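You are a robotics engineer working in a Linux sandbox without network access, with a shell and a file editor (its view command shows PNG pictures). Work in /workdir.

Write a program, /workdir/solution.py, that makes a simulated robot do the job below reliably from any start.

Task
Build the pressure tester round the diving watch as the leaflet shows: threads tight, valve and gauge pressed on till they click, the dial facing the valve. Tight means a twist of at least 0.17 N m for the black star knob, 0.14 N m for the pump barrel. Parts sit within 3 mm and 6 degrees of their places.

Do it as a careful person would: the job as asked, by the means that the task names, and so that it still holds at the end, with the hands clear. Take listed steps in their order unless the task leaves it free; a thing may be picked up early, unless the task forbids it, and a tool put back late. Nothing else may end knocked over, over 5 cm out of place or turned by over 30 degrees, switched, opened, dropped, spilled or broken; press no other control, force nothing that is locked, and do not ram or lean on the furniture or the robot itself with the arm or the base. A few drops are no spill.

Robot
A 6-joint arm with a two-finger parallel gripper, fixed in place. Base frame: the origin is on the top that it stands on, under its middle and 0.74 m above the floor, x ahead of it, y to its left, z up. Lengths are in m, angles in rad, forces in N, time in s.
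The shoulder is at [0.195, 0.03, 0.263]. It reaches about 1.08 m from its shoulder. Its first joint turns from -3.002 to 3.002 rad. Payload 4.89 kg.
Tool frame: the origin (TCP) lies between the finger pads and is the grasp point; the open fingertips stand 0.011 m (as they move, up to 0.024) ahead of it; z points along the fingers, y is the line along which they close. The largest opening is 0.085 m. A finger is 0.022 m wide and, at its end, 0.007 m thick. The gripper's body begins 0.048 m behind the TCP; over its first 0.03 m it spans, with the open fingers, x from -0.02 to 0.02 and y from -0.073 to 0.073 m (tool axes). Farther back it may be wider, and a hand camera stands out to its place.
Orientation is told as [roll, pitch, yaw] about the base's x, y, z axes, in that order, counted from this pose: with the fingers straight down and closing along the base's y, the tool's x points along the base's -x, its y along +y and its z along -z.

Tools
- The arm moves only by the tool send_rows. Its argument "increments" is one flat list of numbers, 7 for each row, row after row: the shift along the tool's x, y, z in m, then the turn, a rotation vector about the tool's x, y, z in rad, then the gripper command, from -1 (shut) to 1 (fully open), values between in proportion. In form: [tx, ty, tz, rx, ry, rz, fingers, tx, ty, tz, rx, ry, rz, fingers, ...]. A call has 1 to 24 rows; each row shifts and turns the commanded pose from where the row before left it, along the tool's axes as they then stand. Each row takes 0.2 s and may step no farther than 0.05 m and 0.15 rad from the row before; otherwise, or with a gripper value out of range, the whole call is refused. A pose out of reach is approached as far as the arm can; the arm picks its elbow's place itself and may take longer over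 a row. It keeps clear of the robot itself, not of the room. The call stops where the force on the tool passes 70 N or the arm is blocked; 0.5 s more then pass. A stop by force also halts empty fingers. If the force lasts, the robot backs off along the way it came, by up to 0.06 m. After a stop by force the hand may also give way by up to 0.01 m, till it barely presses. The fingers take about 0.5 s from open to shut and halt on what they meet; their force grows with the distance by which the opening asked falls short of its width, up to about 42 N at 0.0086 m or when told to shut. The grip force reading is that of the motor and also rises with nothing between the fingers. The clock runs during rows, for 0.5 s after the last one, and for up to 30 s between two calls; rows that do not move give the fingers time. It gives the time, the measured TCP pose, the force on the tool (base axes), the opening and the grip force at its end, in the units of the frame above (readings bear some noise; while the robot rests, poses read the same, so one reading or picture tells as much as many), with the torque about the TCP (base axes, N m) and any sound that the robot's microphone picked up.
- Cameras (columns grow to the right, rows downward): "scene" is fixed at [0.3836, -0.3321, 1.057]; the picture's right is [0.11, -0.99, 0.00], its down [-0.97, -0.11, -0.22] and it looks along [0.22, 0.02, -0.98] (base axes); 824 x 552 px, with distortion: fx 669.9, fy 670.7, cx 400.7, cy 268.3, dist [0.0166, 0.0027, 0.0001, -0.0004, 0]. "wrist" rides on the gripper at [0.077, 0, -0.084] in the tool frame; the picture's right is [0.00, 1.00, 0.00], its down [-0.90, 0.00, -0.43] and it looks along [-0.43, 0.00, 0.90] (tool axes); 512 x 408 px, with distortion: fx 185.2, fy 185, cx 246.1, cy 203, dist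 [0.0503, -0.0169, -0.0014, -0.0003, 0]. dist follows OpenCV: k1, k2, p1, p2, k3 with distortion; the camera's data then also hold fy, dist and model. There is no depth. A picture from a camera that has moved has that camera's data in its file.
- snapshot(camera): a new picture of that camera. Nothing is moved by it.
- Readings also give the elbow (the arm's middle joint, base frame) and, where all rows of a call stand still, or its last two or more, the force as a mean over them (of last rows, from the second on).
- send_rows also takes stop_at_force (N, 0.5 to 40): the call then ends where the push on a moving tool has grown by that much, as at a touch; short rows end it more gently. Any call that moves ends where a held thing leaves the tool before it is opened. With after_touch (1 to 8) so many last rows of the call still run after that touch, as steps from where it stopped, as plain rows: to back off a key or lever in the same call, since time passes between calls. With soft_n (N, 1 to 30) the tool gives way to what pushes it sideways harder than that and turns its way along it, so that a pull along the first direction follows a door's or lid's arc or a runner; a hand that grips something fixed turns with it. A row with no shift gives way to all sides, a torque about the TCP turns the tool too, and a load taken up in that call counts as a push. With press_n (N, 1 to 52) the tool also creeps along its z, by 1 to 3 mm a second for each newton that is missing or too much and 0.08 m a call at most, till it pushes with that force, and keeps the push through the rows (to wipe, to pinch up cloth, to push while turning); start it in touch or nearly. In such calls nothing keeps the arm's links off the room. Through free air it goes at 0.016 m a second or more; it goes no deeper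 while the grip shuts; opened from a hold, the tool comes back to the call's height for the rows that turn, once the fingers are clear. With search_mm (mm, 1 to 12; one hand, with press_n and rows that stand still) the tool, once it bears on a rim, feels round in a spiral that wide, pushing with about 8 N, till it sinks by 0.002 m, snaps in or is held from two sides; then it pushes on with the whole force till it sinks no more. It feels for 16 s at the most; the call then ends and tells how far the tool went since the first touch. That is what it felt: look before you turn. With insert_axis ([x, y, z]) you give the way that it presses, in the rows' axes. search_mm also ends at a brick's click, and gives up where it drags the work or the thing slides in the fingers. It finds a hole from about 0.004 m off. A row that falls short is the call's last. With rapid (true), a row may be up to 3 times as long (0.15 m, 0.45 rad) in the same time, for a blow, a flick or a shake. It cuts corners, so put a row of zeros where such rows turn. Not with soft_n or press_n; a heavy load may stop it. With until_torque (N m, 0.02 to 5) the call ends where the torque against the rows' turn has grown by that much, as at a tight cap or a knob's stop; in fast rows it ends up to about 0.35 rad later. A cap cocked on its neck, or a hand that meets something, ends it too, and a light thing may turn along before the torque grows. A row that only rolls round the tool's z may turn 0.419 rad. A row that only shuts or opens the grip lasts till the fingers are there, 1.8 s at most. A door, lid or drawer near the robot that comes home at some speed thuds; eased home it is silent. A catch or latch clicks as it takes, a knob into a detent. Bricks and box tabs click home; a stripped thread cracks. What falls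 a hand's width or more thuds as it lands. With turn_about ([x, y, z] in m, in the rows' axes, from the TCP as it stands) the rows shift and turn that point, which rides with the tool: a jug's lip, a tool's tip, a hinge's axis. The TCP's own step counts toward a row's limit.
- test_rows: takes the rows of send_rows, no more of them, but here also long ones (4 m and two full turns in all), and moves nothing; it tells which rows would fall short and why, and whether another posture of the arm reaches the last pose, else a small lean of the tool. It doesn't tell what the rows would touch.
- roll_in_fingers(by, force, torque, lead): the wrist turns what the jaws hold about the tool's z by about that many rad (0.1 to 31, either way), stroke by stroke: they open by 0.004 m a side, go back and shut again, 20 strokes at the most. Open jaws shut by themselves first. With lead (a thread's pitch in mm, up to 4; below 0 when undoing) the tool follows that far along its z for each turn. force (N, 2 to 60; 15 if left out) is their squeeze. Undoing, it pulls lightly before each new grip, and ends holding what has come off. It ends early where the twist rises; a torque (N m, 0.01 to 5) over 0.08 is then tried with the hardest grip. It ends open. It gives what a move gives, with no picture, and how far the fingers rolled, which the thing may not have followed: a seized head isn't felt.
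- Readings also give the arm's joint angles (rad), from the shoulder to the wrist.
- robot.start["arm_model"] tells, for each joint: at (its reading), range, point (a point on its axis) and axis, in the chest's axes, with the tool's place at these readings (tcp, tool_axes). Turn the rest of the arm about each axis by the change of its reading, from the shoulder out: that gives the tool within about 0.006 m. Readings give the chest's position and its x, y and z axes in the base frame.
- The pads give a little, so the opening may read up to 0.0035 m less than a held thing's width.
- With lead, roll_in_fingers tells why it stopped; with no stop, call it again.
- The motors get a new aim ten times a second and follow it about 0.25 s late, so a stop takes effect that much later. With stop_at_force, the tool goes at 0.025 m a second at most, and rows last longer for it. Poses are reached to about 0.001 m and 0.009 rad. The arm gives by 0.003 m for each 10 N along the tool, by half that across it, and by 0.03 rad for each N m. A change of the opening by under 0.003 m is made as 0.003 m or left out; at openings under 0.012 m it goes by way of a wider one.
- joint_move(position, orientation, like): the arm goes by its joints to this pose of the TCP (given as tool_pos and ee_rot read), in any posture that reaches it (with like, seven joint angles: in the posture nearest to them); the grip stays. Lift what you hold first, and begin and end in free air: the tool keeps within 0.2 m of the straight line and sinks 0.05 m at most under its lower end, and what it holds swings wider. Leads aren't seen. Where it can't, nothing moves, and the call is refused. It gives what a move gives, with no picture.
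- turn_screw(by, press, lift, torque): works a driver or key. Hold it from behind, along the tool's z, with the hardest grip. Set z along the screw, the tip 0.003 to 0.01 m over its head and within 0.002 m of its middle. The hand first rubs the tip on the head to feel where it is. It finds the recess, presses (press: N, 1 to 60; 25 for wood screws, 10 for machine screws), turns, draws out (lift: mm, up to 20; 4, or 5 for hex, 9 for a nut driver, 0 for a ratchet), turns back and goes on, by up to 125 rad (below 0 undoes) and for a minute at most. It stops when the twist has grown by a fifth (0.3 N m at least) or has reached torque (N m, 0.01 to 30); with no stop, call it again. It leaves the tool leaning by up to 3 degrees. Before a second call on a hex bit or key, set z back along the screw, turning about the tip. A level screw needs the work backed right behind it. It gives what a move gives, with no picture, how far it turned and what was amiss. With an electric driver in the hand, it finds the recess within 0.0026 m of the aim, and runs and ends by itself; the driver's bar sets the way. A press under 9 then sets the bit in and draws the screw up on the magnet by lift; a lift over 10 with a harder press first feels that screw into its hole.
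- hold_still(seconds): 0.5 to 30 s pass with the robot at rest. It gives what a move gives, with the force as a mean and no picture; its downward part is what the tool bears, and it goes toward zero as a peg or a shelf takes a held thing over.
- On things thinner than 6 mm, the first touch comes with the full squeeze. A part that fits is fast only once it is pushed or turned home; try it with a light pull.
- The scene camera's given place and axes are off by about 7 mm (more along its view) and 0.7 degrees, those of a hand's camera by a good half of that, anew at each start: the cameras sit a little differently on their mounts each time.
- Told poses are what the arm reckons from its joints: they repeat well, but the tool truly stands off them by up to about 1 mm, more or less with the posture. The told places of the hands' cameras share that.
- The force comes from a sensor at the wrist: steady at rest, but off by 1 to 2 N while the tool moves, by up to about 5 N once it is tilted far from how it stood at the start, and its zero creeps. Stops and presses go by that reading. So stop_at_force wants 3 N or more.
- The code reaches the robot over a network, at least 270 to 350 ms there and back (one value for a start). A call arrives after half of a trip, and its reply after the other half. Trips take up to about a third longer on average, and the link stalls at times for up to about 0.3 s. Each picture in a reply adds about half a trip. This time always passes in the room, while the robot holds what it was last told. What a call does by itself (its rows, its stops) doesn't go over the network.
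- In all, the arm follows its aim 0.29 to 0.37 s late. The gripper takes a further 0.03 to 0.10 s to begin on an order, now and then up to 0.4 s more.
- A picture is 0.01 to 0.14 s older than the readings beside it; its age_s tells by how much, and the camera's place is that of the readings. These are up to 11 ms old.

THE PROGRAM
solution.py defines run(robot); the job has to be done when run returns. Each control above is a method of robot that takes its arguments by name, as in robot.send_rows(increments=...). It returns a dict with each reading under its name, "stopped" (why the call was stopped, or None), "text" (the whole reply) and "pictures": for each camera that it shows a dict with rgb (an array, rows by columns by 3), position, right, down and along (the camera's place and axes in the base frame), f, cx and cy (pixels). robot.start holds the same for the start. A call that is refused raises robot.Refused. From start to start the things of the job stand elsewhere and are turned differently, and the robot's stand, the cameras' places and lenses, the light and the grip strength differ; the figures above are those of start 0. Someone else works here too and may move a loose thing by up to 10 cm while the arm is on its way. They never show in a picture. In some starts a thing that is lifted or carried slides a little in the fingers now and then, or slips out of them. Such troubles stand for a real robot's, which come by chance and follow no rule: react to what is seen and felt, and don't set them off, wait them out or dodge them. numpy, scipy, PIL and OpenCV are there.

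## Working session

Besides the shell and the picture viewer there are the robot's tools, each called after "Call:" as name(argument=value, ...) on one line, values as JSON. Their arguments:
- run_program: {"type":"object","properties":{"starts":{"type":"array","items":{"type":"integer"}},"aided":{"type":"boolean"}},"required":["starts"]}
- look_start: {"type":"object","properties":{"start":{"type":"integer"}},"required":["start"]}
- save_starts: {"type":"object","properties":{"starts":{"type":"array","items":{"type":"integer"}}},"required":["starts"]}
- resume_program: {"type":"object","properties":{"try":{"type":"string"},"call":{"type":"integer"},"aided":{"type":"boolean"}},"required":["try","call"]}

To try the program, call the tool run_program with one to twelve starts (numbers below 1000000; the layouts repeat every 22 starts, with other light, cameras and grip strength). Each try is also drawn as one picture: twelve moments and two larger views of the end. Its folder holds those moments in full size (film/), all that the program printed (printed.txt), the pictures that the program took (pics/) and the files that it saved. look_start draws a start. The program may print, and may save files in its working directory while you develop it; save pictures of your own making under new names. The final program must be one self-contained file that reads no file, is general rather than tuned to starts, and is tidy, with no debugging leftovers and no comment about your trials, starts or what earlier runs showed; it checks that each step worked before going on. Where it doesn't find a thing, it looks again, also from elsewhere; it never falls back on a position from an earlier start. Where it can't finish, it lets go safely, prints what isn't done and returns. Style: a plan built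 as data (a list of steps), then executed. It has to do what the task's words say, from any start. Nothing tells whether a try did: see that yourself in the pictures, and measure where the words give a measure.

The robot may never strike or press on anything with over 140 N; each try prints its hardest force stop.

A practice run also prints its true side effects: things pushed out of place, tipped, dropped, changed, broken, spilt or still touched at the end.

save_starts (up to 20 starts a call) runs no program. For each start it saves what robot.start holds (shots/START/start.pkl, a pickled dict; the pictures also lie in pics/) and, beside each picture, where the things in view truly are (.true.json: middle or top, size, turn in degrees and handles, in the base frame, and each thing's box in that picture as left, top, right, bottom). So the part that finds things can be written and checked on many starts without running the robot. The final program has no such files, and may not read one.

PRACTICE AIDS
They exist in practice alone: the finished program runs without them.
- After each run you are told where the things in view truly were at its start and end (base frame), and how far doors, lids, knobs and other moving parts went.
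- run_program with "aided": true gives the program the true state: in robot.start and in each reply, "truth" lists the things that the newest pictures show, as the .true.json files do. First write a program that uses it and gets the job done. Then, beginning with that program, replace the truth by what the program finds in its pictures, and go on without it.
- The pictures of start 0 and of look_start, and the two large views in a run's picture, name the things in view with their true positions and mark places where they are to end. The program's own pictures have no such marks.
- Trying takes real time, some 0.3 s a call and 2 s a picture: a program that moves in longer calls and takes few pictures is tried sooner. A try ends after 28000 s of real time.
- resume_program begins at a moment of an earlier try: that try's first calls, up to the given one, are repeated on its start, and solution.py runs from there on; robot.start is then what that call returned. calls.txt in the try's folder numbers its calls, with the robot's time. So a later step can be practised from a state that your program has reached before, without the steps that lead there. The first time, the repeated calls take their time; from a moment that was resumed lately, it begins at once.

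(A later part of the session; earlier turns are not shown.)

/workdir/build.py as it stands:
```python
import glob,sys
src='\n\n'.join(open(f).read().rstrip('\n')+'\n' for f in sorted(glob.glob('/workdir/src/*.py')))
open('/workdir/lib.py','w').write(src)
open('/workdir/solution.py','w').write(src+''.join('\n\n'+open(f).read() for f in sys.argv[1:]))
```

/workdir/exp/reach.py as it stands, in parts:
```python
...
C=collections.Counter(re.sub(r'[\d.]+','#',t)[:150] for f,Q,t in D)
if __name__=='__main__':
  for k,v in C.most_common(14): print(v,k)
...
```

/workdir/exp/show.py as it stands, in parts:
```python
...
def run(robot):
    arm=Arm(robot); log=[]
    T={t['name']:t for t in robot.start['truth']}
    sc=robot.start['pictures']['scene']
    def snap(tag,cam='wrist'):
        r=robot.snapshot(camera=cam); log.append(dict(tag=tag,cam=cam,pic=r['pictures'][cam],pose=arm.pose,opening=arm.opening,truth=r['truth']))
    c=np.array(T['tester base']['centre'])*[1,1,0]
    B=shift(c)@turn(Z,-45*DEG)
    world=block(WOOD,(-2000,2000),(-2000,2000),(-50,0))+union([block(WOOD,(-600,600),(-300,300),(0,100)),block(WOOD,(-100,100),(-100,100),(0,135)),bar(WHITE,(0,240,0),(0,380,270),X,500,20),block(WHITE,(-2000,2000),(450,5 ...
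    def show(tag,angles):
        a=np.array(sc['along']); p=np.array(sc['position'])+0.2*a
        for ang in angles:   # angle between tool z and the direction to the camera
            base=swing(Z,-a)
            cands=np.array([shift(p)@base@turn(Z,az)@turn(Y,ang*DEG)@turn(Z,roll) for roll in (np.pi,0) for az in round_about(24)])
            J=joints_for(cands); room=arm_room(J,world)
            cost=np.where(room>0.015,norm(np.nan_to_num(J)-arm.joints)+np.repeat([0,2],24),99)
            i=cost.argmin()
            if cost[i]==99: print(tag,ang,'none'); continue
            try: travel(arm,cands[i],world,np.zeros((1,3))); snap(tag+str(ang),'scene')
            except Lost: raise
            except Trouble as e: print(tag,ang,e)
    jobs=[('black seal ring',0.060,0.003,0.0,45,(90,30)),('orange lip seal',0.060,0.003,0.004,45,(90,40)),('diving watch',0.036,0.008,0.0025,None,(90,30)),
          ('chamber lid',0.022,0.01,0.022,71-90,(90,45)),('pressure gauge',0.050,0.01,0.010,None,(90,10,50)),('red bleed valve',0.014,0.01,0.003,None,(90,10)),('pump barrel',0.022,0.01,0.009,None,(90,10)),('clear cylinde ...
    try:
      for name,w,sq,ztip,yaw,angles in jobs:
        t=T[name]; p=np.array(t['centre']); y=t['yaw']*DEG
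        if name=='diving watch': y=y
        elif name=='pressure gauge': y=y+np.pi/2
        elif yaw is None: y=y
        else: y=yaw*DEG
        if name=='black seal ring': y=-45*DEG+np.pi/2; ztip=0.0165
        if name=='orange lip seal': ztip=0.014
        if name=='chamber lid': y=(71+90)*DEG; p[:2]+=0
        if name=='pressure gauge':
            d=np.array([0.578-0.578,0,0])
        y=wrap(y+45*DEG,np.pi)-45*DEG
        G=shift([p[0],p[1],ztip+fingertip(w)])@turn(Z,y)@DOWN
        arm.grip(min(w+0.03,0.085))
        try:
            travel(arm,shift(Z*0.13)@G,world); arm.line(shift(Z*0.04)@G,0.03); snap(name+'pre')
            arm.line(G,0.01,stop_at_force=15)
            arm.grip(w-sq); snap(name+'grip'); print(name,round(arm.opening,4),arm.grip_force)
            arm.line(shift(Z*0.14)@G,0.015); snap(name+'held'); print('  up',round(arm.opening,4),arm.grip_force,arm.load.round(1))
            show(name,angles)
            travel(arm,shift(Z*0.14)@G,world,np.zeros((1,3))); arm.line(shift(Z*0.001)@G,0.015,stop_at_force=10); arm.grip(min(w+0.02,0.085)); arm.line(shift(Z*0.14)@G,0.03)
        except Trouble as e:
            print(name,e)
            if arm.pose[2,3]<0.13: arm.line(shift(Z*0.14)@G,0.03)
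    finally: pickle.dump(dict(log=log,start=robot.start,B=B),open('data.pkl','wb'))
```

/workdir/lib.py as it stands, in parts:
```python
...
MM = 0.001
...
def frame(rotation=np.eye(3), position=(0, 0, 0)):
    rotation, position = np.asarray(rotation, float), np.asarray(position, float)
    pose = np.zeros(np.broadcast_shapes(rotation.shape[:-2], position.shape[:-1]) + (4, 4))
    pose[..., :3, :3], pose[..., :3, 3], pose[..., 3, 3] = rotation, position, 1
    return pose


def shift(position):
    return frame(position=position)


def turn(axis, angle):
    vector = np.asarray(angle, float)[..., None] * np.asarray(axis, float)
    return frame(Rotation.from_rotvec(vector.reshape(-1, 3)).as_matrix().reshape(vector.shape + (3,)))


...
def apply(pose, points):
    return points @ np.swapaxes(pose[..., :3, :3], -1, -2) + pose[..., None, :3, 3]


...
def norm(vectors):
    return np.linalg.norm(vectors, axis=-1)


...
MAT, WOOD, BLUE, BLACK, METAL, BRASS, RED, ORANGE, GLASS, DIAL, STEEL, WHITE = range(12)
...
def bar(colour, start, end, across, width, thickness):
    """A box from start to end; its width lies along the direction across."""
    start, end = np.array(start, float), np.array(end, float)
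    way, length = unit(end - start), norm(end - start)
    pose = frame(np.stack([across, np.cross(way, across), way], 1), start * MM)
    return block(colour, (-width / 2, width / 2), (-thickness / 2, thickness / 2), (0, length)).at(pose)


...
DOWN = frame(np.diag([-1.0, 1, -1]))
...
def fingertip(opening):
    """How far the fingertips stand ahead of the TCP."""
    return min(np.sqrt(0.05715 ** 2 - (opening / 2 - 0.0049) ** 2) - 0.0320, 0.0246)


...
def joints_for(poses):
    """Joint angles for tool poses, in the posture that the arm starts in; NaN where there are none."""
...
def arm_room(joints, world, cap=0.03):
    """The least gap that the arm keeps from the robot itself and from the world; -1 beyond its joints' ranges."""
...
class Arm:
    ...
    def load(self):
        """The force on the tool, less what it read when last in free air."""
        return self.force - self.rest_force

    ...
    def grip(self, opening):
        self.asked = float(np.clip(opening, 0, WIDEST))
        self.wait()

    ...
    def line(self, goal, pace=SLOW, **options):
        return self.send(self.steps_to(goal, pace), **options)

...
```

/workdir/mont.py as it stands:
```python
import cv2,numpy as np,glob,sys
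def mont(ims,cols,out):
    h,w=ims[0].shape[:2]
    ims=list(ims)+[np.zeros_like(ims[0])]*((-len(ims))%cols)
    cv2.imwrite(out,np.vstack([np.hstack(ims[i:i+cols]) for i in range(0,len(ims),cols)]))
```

View /workdir/v/a.png

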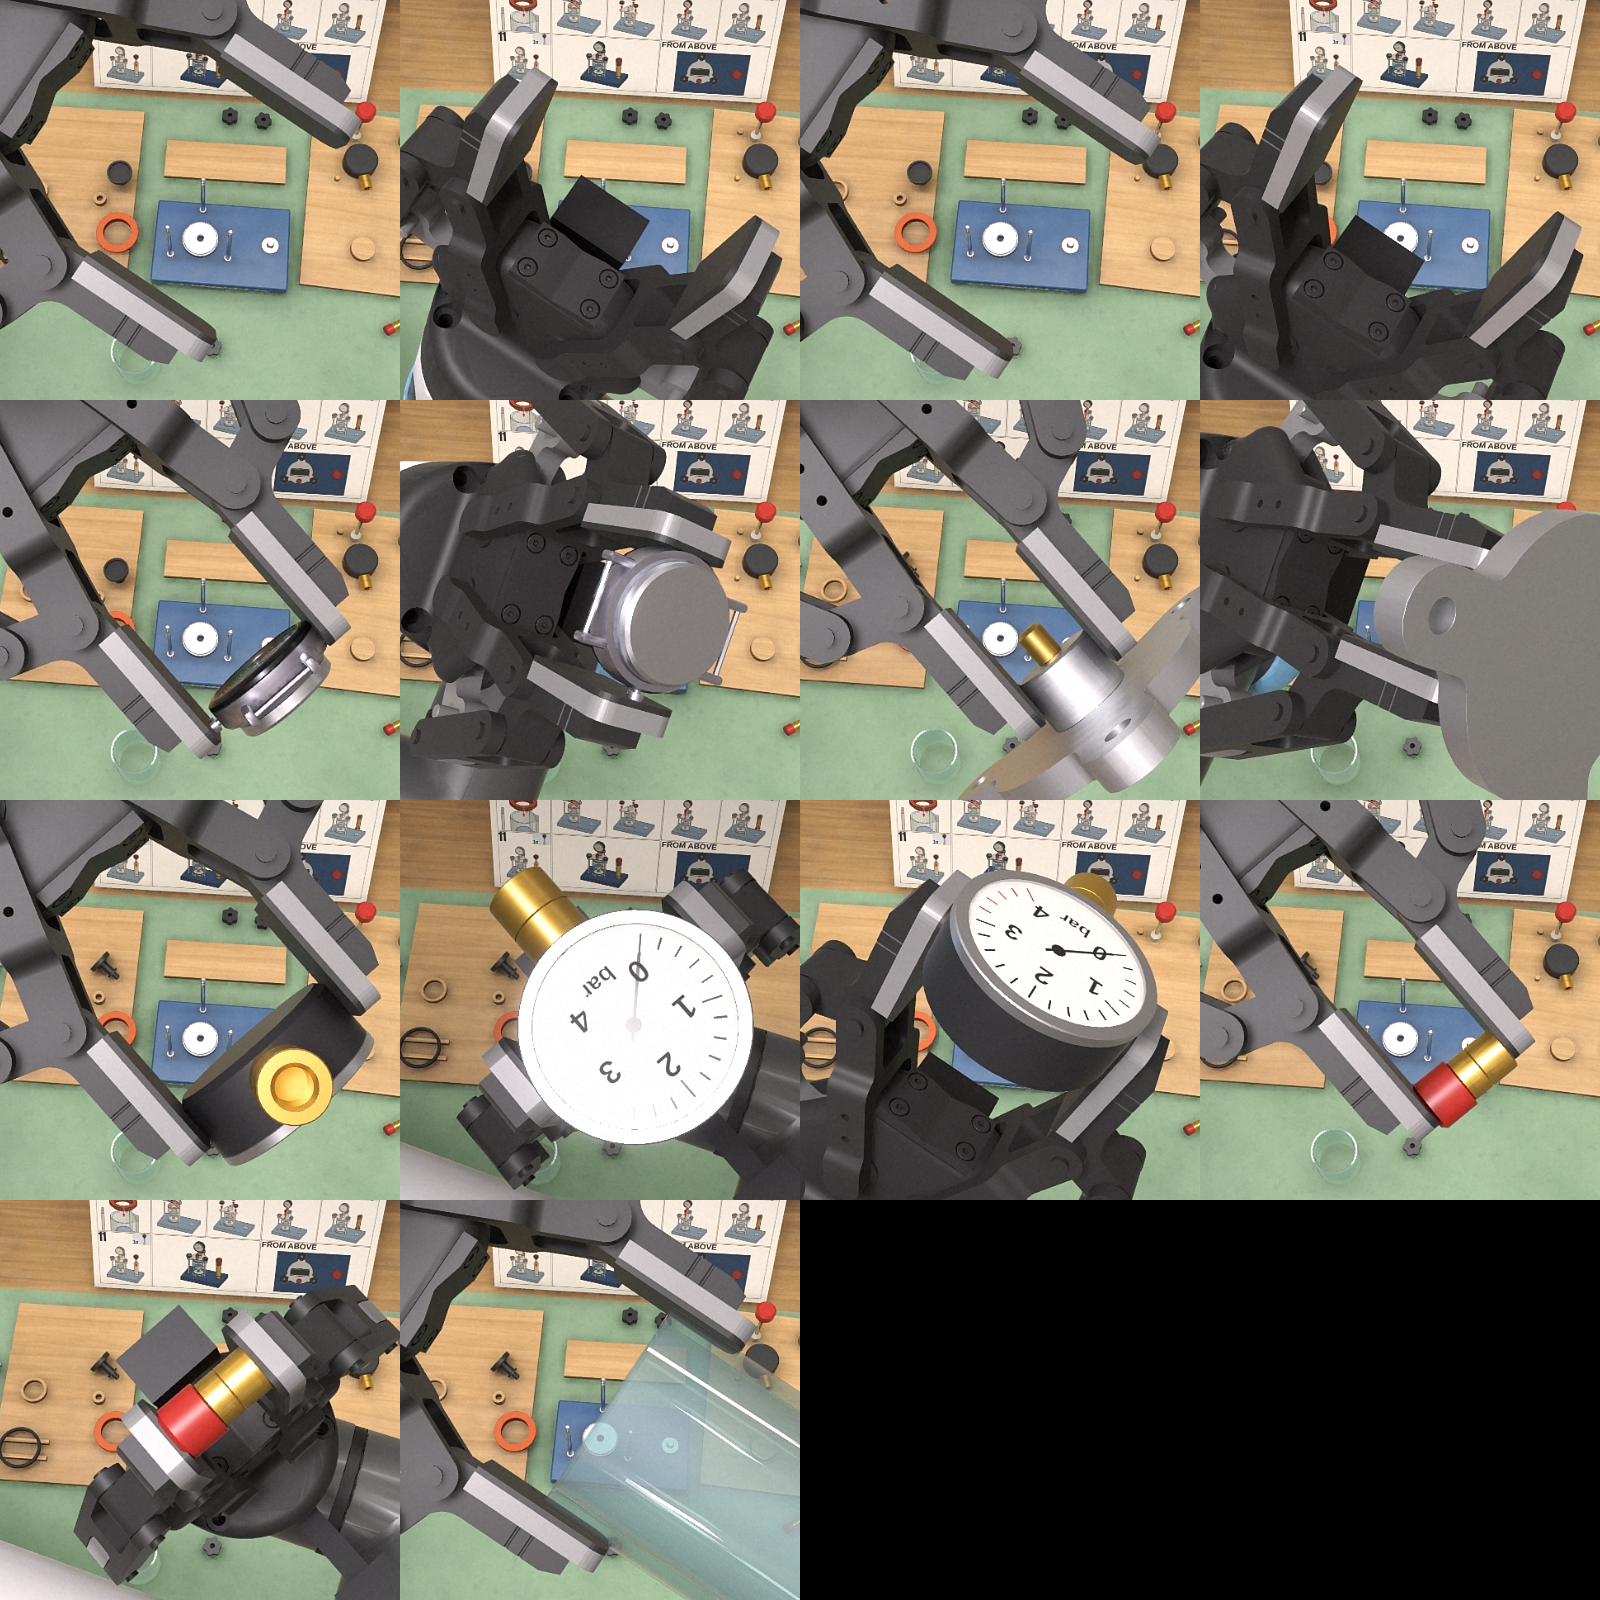

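```bash
cd /workdir && python3 -c "
import cv2,pickle,numpy as np
from mont import mont
d=pickle.load(open('runs/010_start16/data.pkl','rb'))
ims=[]
for l in d['log']:
    if l['cam']=='wrist' and ('ring' in l['tag'] or 'lip' in l['tag'] or 'watch' in l['tag'] or 'lid' in l['tag']) and 'pre' not in l['tag']:
        im=cv2.cvtColor(l['pic']['rgb'],cv2.COLOR_RGB2BGR)
        ims.append(cv2.resize(im[130:330,146:346],(400,400),interpolation=cv2.INTER_CUBIC))
mont(ims,4,'v/a.png')
"
```

```text
(no output)
```

View /workdir/v/a.png

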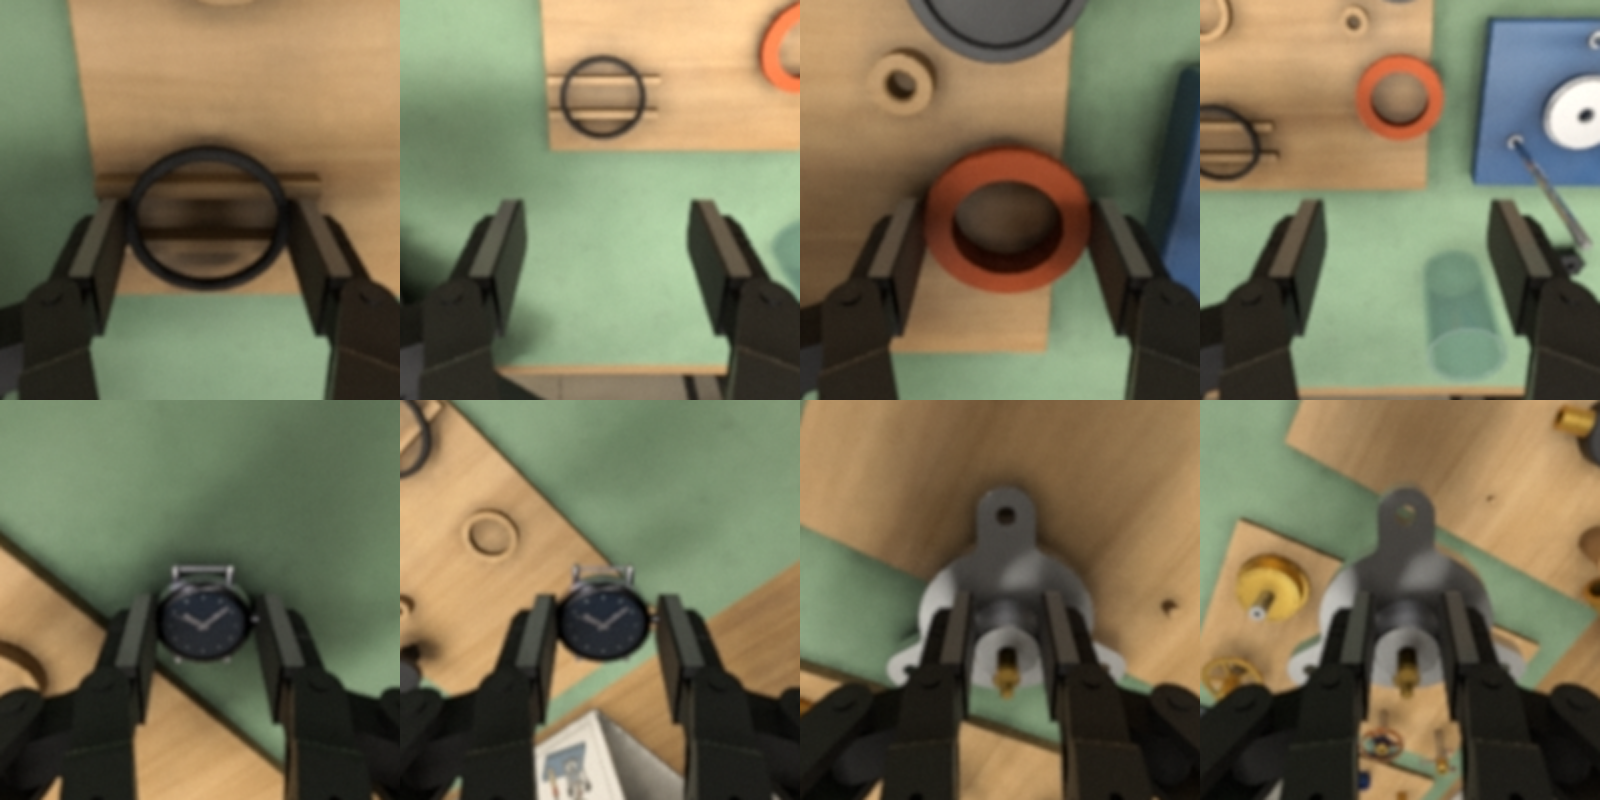

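```bash
cd /workdir && python3 - <<'EOF'
s=open('exp/show.py').read()
a=s.index("    jobs=["); b=s.index("    try:\n      for name")
s=s[:a]+"""    jobs=[('black seal ring',0.060,0.009,0.0,45,(90,30)),('orange lip seal',0.060,0.009,0.004,45,(90,40)),('red bleed valve',0.014,0.01,0.002,None,(90,)),('pump barrel',0.022,0.01,0.009,None,(90,10))]
"""+s[b:]
s=s.replace("elif name=='pressure gauge': y=y+np.pi/2","elif name=='red bleed valve': y=y+np.pi/2")
s=s.replace("arm.grip(w-sq); snap","""[ (arm.grip(w-q),print('   sq',q,round(arm.opening,4),arm.grip_force)) for q in ((0.003,0.006) if w==0.06 else ())]
            arm.grip(w-sq); snap""")
s=s.replace("arm.grip(min(w+0.03,0.085))","arm.grip(min(w+0.02,0.085))")
s=s.replace("G=shift([p[0],p[1],ztip+fingertip(w)])@turn(Z,y)@DOWN","G=shift([p[0],p[1],ztip+fingertip(w)])@turn(Z,y)@DOWN\n        if name=='pump barrel': G=shift([p[0],p[1],ztip+fingertip(w)])@turn(Z,y+np.pi/2)@DOWN; print(arm_room(joints_for(shift(Z*0.13)@G),world))")
s=s.replace("bar(WHITE,(0,240,0),(0,380,270),X,500,20)","bar(WHITE,(0,240,0),(0,380,270),X,440,20)")
open('exp/show.py','w').write(s)
EOF
python3 build.py exp/show.py
```

```text
(no output)
```

Call:
run_program(starts=[16], aided=true)

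```text
start 16: the program ran to its end; ended at 163 s after 64 calls; force stops 0; side effects: none; picture: runs/011_start16/film.png
truly, at the start (base frame, m): tester base middle [0.578, -0.244, 0.067], turned -46.0 degrees; black seal ring middle [0.361, -0.064, 0.019], turned -45.0 degrees; watch stand middle [0.534, -0.074, 0.028], turned 56.0 degrees; diving watch middle [0.398, 0.078, 0.007], turned 3.0 degrees; clear cylinder middle [0.387, -0.291, 0.04], turned 107.0 degrees; orange lip seal middle [0.479, -0.134, 0.014], turned -139.0 degrees; chamber lid middle [0.81, -0.432, 0.025], turned 71.0 degrees; pump plunger middle [0.843, -0.248, 0.053], turned -147.0 degrees; black star knob middle [0.474, -0.342, 0.008], turned -4.0 degrees; black star knob middle [0.759, -0.137, 0.008], turned -23.0 degrees; black star knob middle [0.726, -0.098, 0.008], turned -165.0 degrees; pressure gauge middle [0.813, -0.29, 0.018], turned 148.0 degrees; red bleed valve middle [0.678, -0.485, 0.007], turned -99.0 degrees; pump barrel middle [0.976, -0.294, 0.017], turned -71.0 degrees; seal board middle [0.467, -0.036, 0.01], turned -45.0 degrees; pressure tester leaflet middle [0.821, 0.0, 0.133], turned -45.0 degrees
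truly, at the end (base frame, m): tester base middle [0.578, -0.244, 0.067], turned -46.0 degrees; watch stand middle [0.534, -0.074, 0.028], turned 56.0 degrees; diving watch middle [0.398, 0.078, 0.007], turned 3.0 degrees; clear cylinder middle [0.387, -0.291, 0.04], turned 107.0 degrees; orange lip seal middle [0.478, -0.134, 0.014], turned -137.0 degrees; chamber lid middle [0.81, -0.432, 0.025], turned 71.0 degrees; pump plunger middle [0.843, -0.248, 0.053], turned -147.0 degrees; black star knob middle [0.759, -0.137, 0.008], turned -23.0 degrees; black star knob middle [0.726, -0.098, 0.008], turned -165.0 degrees; pressure gauge middle [0.813, -0.29, 0.018], turned 148.0 degrees; red bleed valve middle [0.679, -0.483, 0.007], turned -87.0 degrees; pump barrel middle [0.976, -0.294, 0.017], turned -71.0 degrees; mainspring barrel middle [0.853, -0.559, 0.029], turned -45.0 degrees; pump board middle [0.793, -0.335, 0.022], turned -48.0 degrees; fourth wheel middle [0.909, -0.502, 0.029], turned -45.0 degrees; escape wheel middle [0.955, -0.457, 0.029], turned -45.0 degrees
   sq 0.003 0.0576 0.8
   sq 0.006 0.0532 2.0
black seal ring 0.0504 1.2
  up 0.0496 0.1 [-0.1 -0.2 -1. ]
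   sq 0.003 0.058 0.0
   sq 0.006 0.0532 1.2
orange lip seal 0.0516 2.0
  up 0.0516 1.6 [ 0.  -0.3 -0.1]
red bleed valve 0.0136 32.3
  up 0.0136 32.2 [ 0.3 -0.5  0. ]
[-1.]
pump barrel no clear way for the arm
```

```bash
cd /workdir && python3 -c "
import cv2,pickle,numpy as np
from mont import mont
d=pickle.load(open('runs/011_start16/data.pkl','rb'))
ims=[]
for l in d['log']:
    im=cv2.cvtColor(l['pic']['rgb'],cv2.COLOR_RGB2BGR); cx,cy=int(l['pic']['cx']),int(l['pic']['cy'])
    if l['cam']=='scene':
        ims.append(im[cy-200:cy+200,cx-200:cx+200])
    elif 'held' in l['tag']: ims.append(cv2.resize(im[130:330,146:346],(400,400),interpolation=cv2.INTER_CUBIC))
mont(ims,4,'v/a.png')
"
```

```text
(no output)
```

View /workdir/v/a.png

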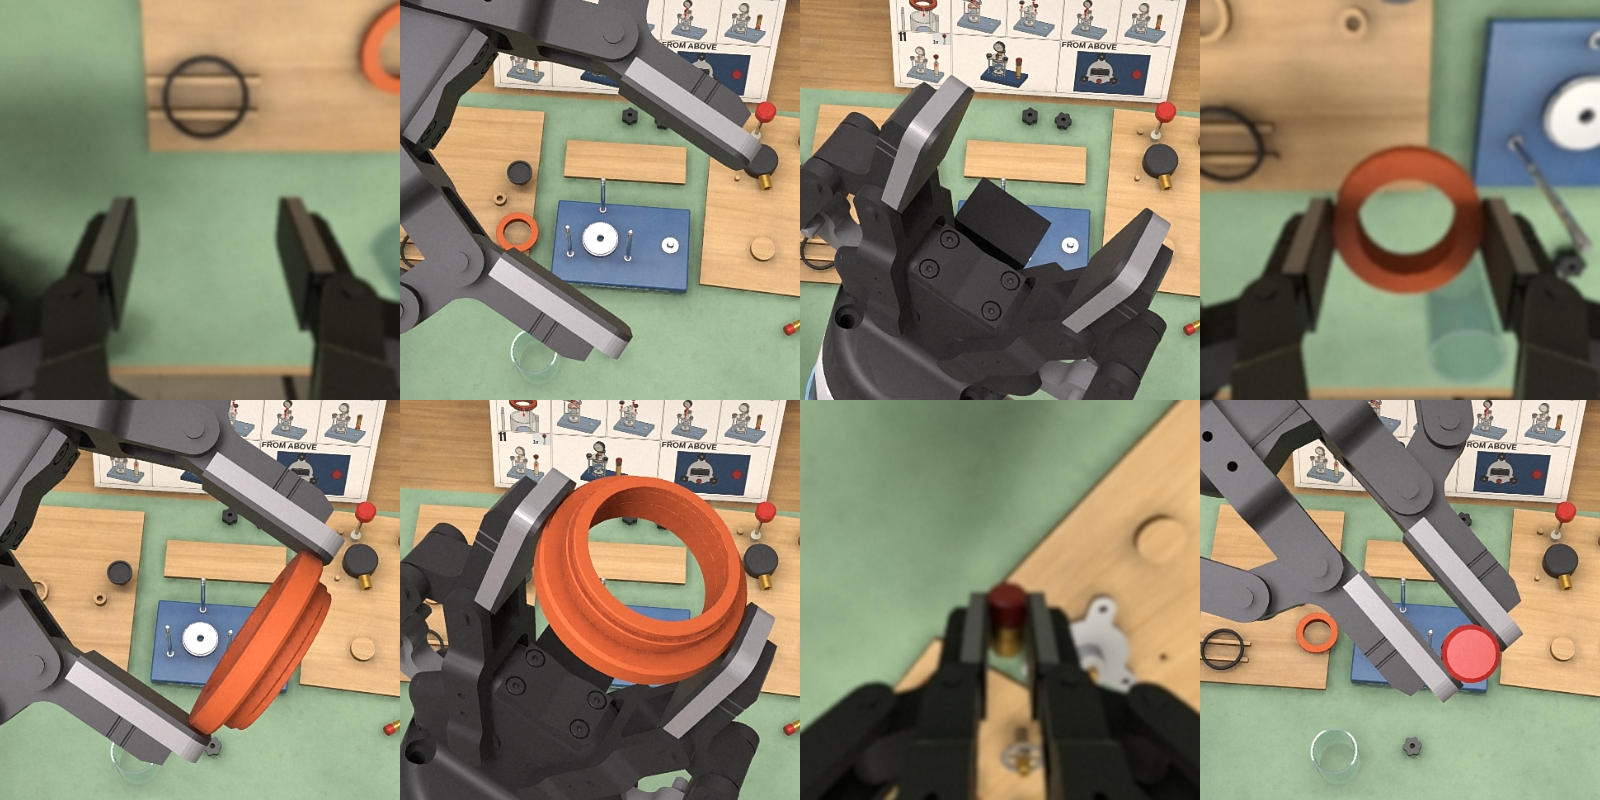

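```bash
cd /workdir
python3 -c "
import cv2,pickle,numpy as np
from mont import mont
ims=[]
for s in range(11):
    d=pickle.load(open(f'runs/009_start{s}/data.pkl','rb'))
    T={t['name']:t for t in d['start']['truth']}
    c=np.array(T['clear cylinder']['centre'])
    best=min((l for l in d['log'] if l['cam']=='wrist'),key=lambda l:np.linalg.norm(l['pic']['position']+l['pic']['along']*0.28-c))
    ims.append(cv2.cvtColor(best['pic']['rgb'],cv2.COLOR_RGB2BGR))
mont(ims[:9],3,'v/a.png')
"
```

```text
(no output)
```

View /workdir/v/a.png

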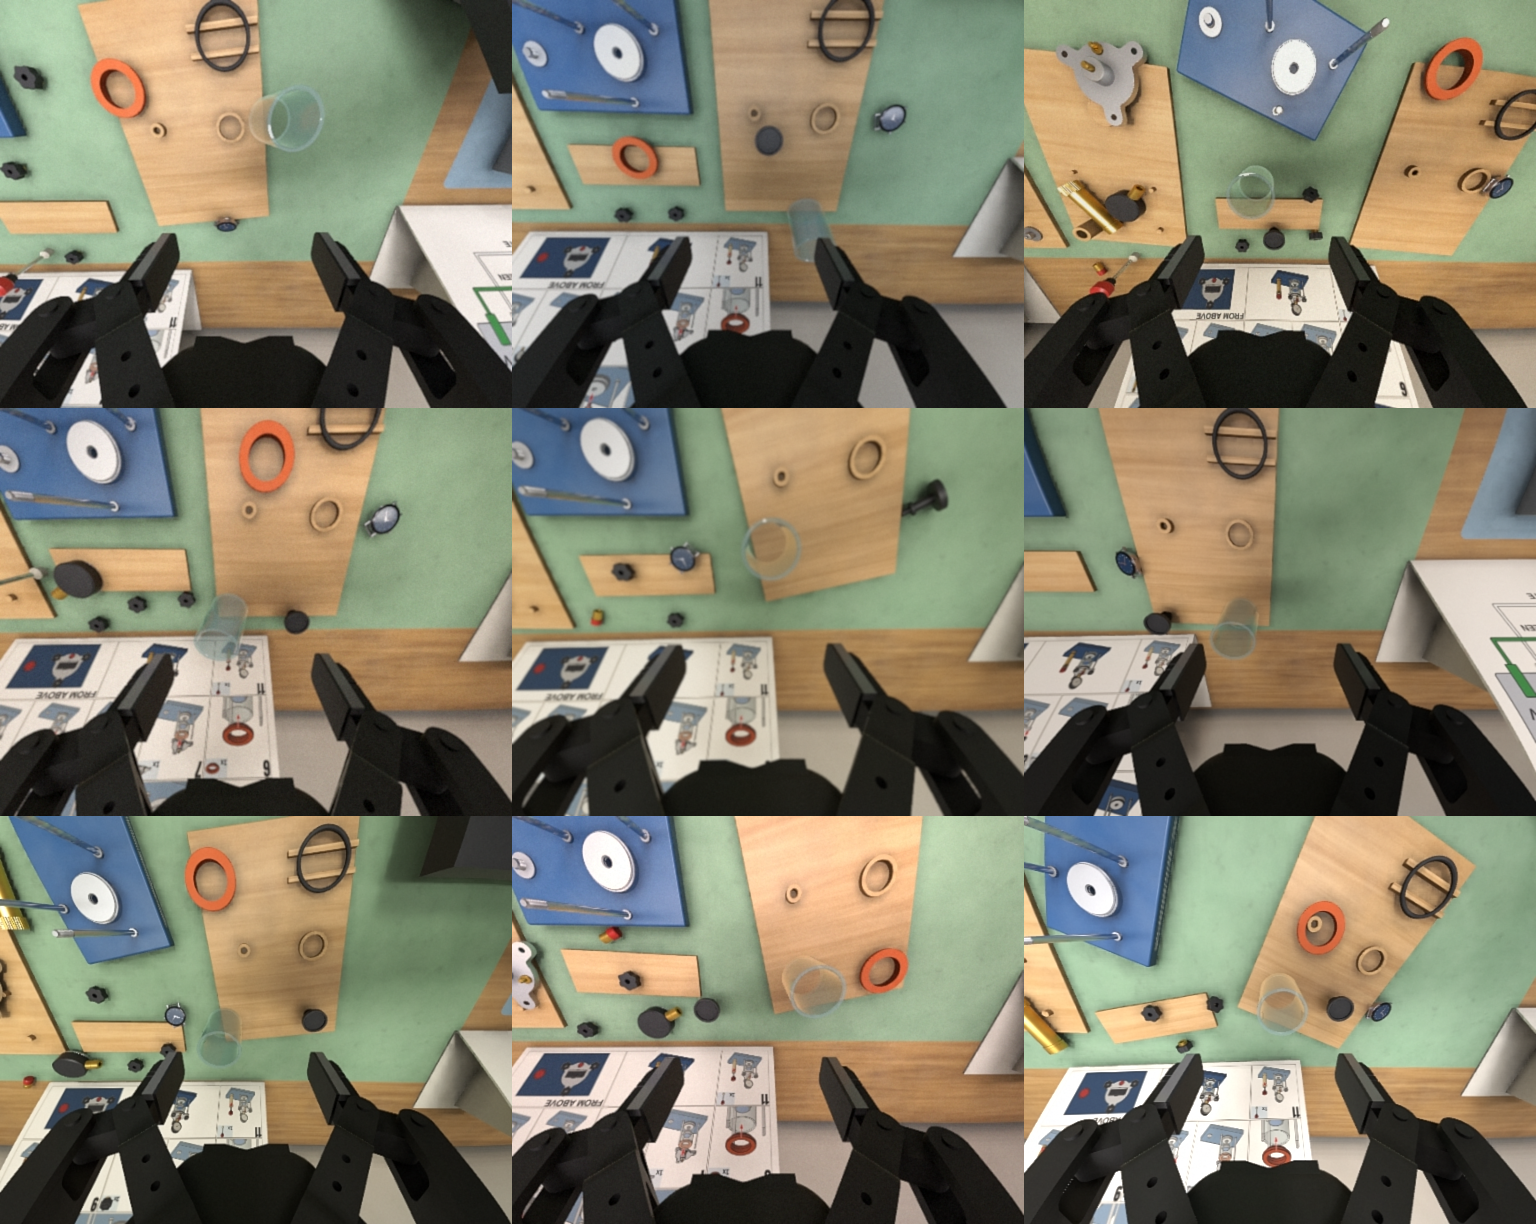

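```bash
cd /workdir && cat > exp/rect.py <<'EOF'
import sys; sys.path.insert(0,'/workdir')
from lib import *
import pickle
from mont import mont
def rect(l,F,ur,vr,s=8):
    """F: frame in tool; image right = F.x, down = F.y"""
    p=l['pic']; u,v=np.meshgrid(np.arange(ur[0],ur[1],1/s),np.arange(vr[0],vr[1],1/s))
    P=apply(l['pose']@F,np.stack([u,v,0*u],-1).reshape(-1,3)*MM)
    R=np.stack([p['right'],p['down'],p['along']]); c=(P-p['position'])@R.T
    K=np.array([[p['f'],0,p['cx']],[0,p['fy'],p['cy']],[0,0,1]])
    px=cv2.projectPoints(c,np.zeros(3),np.zeros(3),K,np.array(p['dist'],float))[0].reshape(u.shape+(2,)).astype(np.float32)
    im=cv2.remap(cv2.cvtColor(p['rgb'],cv2.COLOR_RGB2BGR),px,None,cv2.INTER_CUBIC); o=im.copy()
    for a in range(int(np.ceil(ur[0]/5))*5,ur[1],5):
        cv2.line(o,(int((a-ur[0])*s),0),(int((a-ur[0])*s),9999),(255,255,0),1)
        if a%10==0: cv2.putText(im,str(a),(int((a-ur[0])*s)-8,12),0,0.4,(255,0,0),1)
    for a in range(int(np.ceil(vr[0]/5))*5,vr[1],5):
        cv2.line(o,(0,int((a-vr[0])*s)),(9999,int((a-vr[0])*s)),(255,255,0),1)
        if a%10==0: cv2.putText(im,str(a),(0,int((a-vr[0])*s)+4),0,0.4,(255,0,0),1)
    return cv2.addWeighted(im,0.75,o,0.25,0)
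if __name__=='__main__':
    L={l['tag']:l for r in ('010','011') for l in pickle.load(open(f'runs/{r}_start16/data.pkl','rb'))['log'] if not (r=='011' and 'valve' in l['tag'])}
    side=frame(np.stack([Y,Z,X],1)); below=frame(np.stack([Y,-X,Z],1),[0,0,0.018])
    ims=[rect(L['diving watch90'],side,(-38,38),(0,45),10),rect(L['chamber lid90'],side,(-38,38),(0,45),10),rect(L['orange lip seal90'],side,(-38,38),(0,45),10),rect(L['red bleed valve90'],side,(-38,38),(0,45),10),
         rect(L['pressure gauge90'],side,(-38,38),(0,45),10),rect(L['pressure gauge10'],frame(np.stack([X,Y,Z],1),[0,0,0.014]),(-48,28),(-22,23),10)]
    mont(ims,2,'v/a.png')
EOF
python3 exp/rect.py
```

```text
(no output)
```

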